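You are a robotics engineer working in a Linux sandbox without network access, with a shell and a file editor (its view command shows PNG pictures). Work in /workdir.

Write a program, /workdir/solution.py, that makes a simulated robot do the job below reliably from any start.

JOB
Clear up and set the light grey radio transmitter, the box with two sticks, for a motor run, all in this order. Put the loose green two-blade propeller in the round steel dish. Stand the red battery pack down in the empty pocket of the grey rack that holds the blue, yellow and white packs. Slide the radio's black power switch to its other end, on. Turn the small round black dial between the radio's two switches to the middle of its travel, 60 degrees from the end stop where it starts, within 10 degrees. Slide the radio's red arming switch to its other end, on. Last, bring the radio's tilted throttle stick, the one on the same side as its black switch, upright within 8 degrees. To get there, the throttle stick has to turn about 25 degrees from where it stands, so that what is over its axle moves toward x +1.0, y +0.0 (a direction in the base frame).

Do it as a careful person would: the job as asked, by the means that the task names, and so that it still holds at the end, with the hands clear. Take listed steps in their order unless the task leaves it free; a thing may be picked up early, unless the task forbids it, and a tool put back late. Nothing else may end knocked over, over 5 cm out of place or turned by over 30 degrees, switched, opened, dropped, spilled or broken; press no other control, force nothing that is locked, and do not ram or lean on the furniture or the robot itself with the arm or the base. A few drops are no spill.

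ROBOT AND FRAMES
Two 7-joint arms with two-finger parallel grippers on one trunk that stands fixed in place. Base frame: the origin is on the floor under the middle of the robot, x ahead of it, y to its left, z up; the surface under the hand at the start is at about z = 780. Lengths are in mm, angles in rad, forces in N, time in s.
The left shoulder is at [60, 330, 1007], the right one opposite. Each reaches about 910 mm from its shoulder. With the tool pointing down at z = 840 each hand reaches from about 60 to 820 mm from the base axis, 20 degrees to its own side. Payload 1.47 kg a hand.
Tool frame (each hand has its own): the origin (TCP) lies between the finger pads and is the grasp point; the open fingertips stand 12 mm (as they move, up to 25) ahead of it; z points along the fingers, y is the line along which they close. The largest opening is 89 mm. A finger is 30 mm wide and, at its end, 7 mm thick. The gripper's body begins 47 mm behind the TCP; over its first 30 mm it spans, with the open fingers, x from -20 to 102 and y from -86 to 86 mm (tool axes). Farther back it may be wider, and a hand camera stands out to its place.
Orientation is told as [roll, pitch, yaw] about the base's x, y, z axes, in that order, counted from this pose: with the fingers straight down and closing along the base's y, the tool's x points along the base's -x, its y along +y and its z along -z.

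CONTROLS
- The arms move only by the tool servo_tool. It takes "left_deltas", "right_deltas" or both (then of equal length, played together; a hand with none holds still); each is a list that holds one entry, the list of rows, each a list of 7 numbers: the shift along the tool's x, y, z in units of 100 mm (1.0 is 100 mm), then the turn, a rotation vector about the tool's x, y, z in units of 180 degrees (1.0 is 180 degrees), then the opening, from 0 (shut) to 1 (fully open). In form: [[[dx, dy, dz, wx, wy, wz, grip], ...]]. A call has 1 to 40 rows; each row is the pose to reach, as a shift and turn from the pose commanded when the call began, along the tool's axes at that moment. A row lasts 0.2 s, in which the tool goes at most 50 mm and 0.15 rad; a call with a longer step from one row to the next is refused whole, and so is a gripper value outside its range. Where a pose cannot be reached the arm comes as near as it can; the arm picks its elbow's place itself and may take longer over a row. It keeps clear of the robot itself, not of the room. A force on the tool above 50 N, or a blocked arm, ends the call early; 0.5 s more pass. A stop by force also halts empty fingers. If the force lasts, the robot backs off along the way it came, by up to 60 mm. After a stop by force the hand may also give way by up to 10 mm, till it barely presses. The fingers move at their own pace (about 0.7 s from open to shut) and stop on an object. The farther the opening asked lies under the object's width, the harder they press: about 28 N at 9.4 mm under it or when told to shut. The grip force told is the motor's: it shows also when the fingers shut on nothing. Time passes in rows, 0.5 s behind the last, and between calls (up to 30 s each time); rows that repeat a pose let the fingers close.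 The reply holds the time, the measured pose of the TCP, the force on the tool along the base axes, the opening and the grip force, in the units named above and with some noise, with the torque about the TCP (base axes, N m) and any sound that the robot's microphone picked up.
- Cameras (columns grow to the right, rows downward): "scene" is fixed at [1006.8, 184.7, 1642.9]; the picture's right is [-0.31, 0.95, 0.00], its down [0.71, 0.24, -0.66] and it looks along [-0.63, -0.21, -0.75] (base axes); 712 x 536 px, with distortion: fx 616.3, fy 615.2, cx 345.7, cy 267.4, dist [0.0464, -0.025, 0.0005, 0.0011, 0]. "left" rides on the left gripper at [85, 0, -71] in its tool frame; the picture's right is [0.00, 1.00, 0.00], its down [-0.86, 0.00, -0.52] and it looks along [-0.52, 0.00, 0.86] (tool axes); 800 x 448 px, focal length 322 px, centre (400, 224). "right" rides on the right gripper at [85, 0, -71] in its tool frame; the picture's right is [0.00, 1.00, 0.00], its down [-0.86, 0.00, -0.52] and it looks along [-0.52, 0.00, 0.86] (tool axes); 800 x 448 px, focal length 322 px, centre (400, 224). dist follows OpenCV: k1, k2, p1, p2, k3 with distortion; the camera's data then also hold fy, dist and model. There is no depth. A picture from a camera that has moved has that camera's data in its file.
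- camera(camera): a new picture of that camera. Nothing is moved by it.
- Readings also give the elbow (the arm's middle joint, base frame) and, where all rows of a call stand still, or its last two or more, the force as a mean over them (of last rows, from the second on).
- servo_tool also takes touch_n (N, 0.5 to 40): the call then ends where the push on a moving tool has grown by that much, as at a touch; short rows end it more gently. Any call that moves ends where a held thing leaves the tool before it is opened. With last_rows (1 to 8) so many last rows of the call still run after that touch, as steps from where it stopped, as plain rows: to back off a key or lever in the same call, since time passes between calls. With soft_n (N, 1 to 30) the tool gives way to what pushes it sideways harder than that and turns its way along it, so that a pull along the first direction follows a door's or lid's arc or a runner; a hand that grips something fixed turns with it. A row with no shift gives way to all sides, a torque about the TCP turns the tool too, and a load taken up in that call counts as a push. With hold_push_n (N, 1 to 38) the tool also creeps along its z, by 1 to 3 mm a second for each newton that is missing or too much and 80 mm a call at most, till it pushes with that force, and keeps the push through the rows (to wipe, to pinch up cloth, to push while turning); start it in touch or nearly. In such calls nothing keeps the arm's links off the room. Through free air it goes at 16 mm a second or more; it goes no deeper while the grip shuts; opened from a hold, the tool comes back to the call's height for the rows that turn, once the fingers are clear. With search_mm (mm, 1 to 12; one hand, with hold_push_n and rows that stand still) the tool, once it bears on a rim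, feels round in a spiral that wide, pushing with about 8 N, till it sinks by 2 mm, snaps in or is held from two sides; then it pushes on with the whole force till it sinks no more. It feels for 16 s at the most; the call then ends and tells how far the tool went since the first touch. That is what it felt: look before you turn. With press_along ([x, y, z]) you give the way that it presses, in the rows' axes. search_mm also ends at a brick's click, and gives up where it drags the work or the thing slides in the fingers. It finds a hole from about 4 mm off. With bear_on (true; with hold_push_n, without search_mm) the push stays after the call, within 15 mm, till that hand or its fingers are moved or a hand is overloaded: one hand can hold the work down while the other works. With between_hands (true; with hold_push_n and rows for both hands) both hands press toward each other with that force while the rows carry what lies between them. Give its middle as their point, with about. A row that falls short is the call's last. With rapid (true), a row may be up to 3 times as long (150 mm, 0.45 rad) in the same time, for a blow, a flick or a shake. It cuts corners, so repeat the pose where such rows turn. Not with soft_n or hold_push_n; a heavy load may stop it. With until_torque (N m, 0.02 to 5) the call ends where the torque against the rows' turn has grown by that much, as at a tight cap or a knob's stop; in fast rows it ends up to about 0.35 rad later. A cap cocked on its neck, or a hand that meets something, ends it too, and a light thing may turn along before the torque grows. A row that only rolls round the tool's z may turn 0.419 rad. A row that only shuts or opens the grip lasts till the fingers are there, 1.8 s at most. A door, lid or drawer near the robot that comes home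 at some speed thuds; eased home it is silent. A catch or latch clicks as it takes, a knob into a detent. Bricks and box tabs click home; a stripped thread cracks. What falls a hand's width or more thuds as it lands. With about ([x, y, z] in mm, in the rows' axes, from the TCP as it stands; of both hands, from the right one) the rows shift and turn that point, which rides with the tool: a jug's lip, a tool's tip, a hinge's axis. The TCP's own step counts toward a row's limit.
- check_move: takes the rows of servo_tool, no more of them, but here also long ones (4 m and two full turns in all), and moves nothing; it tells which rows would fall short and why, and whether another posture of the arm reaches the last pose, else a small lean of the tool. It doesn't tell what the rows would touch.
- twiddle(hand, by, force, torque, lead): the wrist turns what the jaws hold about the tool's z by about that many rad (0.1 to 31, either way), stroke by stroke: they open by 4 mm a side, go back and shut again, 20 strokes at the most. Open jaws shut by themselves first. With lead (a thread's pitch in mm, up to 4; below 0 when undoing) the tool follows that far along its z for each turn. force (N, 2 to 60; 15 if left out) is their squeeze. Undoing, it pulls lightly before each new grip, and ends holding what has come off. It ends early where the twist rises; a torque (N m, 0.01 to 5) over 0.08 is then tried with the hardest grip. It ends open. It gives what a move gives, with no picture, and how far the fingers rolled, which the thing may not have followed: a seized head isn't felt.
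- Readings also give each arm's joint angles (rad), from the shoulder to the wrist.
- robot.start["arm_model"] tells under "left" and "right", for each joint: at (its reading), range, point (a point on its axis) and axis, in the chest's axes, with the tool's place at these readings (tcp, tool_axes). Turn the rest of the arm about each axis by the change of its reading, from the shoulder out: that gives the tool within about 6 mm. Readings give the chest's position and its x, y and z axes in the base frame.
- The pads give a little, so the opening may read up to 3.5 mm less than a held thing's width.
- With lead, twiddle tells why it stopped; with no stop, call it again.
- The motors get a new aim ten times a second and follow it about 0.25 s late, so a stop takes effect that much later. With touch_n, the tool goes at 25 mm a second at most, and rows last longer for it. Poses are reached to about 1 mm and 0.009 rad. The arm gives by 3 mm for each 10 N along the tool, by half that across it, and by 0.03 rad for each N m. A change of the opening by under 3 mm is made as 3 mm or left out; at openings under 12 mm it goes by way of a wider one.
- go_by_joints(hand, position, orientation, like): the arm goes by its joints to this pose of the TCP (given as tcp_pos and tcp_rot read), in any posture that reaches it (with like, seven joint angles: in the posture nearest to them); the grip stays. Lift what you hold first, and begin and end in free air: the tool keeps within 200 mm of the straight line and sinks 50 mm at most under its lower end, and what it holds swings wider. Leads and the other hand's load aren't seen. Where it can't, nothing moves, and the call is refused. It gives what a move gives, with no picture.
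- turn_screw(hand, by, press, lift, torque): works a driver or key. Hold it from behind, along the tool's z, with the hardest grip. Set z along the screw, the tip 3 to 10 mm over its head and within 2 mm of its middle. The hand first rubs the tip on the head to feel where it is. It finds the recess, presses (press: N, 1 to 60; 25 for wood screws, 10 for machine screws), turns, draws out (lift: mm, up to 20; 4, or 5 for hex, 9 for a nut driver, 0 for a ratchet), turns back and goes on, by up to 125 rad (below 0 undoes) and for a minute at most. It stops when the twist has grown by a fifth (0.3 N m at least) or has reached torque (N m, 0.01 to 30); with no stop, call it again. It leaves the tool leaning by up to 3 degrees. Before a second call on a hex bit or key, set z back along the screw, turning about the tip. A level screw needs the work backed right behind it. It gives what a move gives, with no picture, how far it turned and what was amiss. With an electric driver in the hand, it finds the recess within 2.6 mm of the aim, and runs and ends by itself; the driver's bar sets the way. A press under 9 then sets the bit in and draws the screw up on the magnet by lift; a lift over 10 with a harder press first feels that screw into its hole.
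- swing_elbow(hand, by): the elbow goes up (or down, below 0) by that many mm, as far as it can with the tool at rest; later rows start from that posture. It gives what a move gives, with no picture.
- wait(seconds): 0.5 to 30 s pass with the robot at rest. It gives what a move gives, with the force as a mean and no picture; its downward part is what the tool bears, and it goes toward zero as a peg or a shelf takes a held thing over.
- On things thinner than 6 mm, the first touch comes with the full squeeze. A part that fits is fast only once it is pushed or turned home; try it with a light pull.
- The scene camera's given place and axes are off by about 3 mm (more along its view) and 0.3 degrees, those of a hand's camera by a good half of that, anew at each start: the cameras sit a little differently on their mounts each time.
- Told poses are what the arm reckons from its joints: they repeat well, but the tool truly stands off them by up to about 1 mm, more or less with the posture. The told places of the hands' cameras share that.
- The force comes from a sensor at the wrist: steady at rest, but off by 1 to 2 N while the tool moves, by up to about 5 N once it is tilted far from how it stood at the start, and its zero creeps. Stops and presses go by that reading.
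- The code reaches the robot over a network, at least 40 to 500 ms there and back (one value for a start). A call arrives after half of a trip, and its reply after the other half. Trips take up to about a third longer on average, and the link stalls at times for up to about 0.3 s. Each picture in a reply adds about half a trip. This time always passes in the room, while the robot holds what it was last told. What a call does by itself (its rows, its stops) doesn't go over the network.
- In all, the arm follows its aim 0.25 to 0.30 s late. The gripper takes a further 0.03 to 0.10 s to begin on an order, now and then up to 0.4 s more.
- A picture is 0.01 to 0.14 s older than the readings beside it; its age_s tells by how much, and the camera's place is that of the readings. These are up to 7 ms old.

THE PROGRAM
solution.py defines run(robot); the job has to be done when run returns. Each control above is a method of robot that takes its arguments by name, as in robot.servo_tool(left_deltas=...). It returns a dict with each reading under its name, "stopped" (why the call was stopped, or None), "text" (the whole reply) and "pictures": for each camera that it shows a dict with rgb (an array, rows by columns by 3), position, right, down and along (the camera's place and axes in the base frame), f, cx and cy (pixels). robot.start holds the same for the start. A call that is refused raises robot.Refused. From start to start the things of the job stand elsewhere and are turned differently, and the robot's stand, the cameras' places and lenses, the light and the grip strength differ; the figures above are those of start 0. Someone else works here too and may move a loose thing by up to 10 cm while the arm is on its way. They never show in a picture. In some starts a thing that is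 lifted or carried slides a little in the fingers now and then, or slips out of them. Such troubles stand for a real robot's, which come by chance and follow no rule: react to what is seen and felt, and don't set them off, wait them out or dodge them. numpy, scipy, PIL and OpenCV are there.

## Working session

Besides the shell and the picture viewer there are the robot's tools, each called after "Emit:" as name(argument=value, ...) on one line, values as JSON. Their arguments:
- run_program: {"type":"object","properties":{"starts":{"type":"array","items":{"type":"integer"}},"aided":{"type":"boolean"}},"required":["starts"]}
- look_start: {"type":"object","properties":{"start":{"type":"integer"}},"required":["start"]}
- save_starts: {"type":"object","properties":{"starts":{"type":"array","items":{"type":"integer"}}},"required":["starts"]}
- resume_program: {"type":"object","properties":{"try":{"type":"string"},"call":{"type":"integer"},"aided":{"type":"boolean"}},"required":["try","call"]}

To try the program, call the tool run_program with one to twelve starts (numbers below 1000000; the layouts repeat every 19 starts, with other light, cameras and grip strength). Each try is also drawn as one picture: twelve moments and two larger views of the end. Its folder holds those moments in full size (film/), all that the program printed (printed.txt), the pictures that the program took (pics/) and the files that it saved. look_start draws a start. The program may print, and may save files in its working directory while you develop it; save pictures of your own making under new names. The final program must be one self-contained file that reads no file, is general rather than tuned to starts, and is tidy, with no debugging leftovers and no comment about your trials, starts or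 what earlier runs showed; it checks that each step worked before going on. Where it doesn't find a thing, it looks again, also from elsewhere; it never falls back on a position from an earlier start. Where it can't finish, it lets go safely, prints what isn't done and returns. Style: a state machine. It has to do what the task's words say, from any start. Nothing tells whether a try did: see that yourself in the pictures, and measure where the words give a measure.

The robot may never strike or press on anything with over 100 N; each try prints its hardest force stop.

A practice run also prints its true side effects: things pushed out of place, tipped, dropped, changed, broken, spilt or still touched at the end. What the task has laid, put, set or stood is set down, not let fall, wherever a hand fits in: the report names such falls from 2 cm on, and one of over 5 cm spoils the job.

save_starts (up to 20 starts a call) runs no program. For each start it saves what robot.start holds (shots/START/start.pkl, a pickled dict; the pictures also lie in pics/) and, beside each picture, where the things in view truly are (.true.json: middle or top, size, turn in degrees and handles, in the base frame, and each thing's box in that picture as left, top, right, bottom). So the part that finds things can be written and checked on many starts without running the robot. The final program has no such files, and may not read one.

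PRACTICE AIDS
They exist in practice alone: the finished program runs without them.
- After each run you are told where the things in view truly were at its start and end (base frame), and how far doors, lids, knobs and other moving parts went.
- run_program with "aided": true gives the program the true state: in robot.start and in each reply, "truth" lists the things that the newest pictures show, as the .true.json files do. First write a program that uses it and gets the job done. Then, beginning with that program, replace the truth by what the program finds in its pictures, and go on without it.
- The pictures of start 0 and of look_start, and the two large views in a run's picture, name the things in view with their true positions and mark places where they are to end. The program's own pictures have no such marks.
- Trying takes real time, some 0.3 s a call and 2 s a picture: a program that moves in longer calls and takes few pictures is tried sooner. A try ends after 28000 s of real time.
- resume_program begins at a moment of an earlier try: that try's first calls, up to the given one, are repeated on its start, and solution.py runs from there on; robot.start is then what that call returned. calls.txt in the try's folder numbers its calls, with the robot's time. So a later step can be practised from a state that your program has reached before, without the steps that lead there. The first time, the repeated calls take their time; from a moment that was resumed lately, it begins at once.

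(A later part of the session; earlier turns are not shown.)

View /workdir/dev/slips020.png

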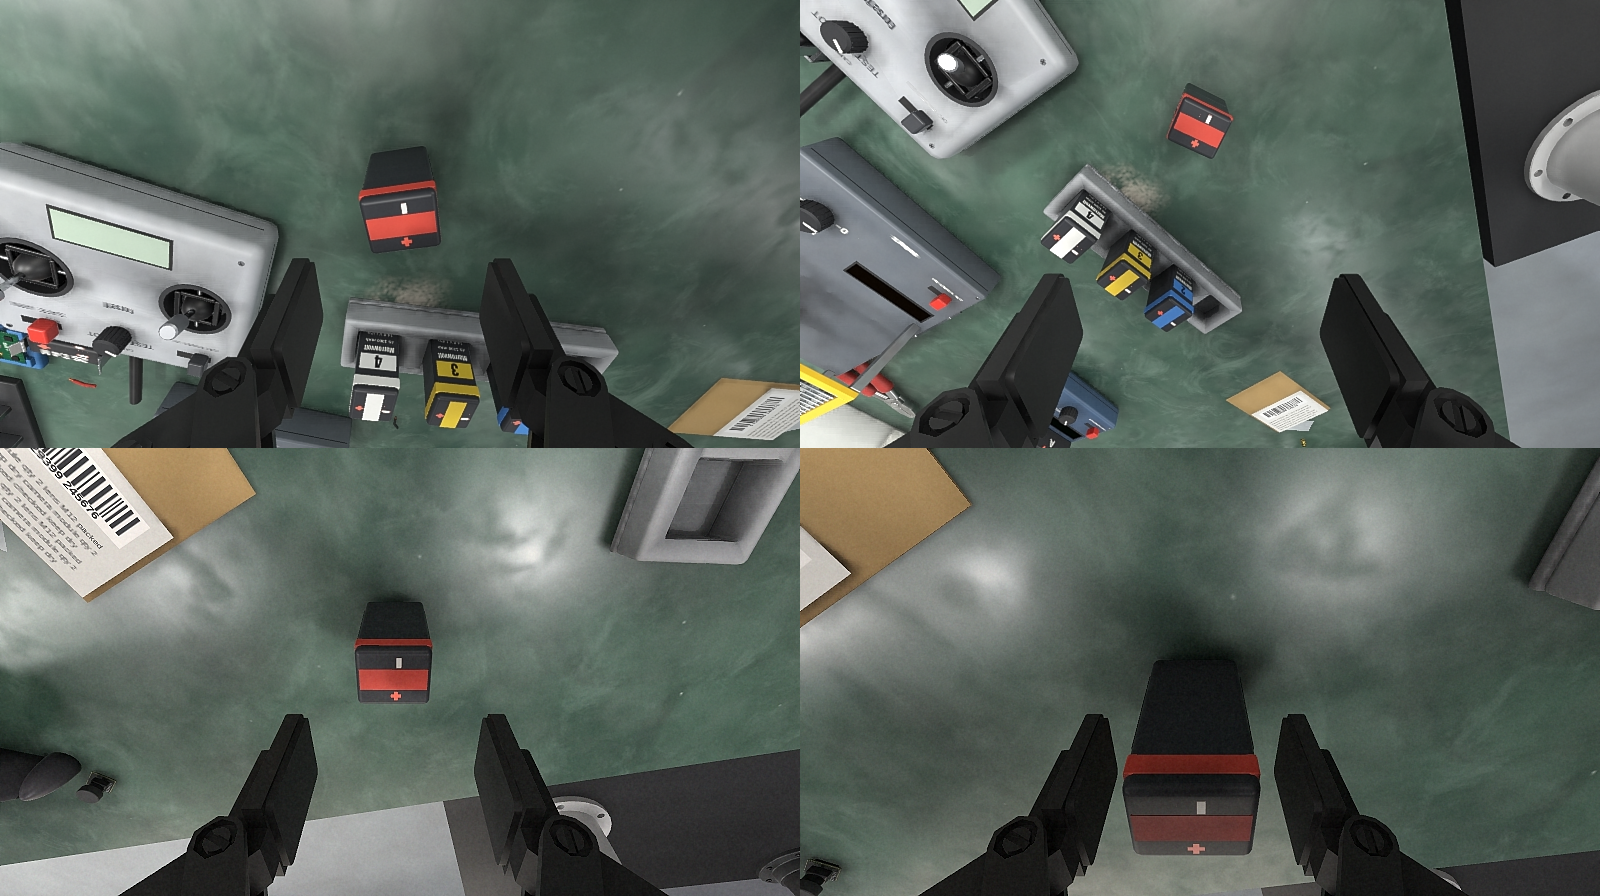

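```bash
cd /workdir && python - <<'E'
from PIL import Image
fs=['runs/020_start48/pics/087_left.png','runs/020_start55/pics/070_left.png']
im=Image.new('RGB',(1600,448))
for i,f in enumerate(fs): im.paste(Image.open(f).convert('RGB'),(800*i,0))
im.save('dev/slips020b.png')
E
```

```text
(no output)
```

View /workdir/dev/slips020b.png

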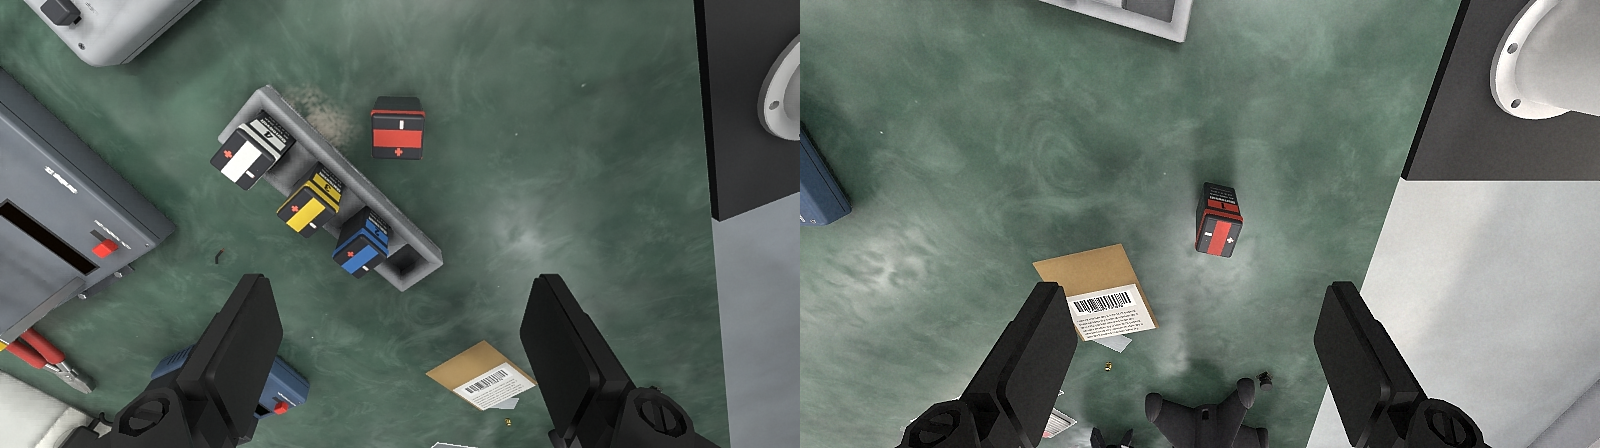

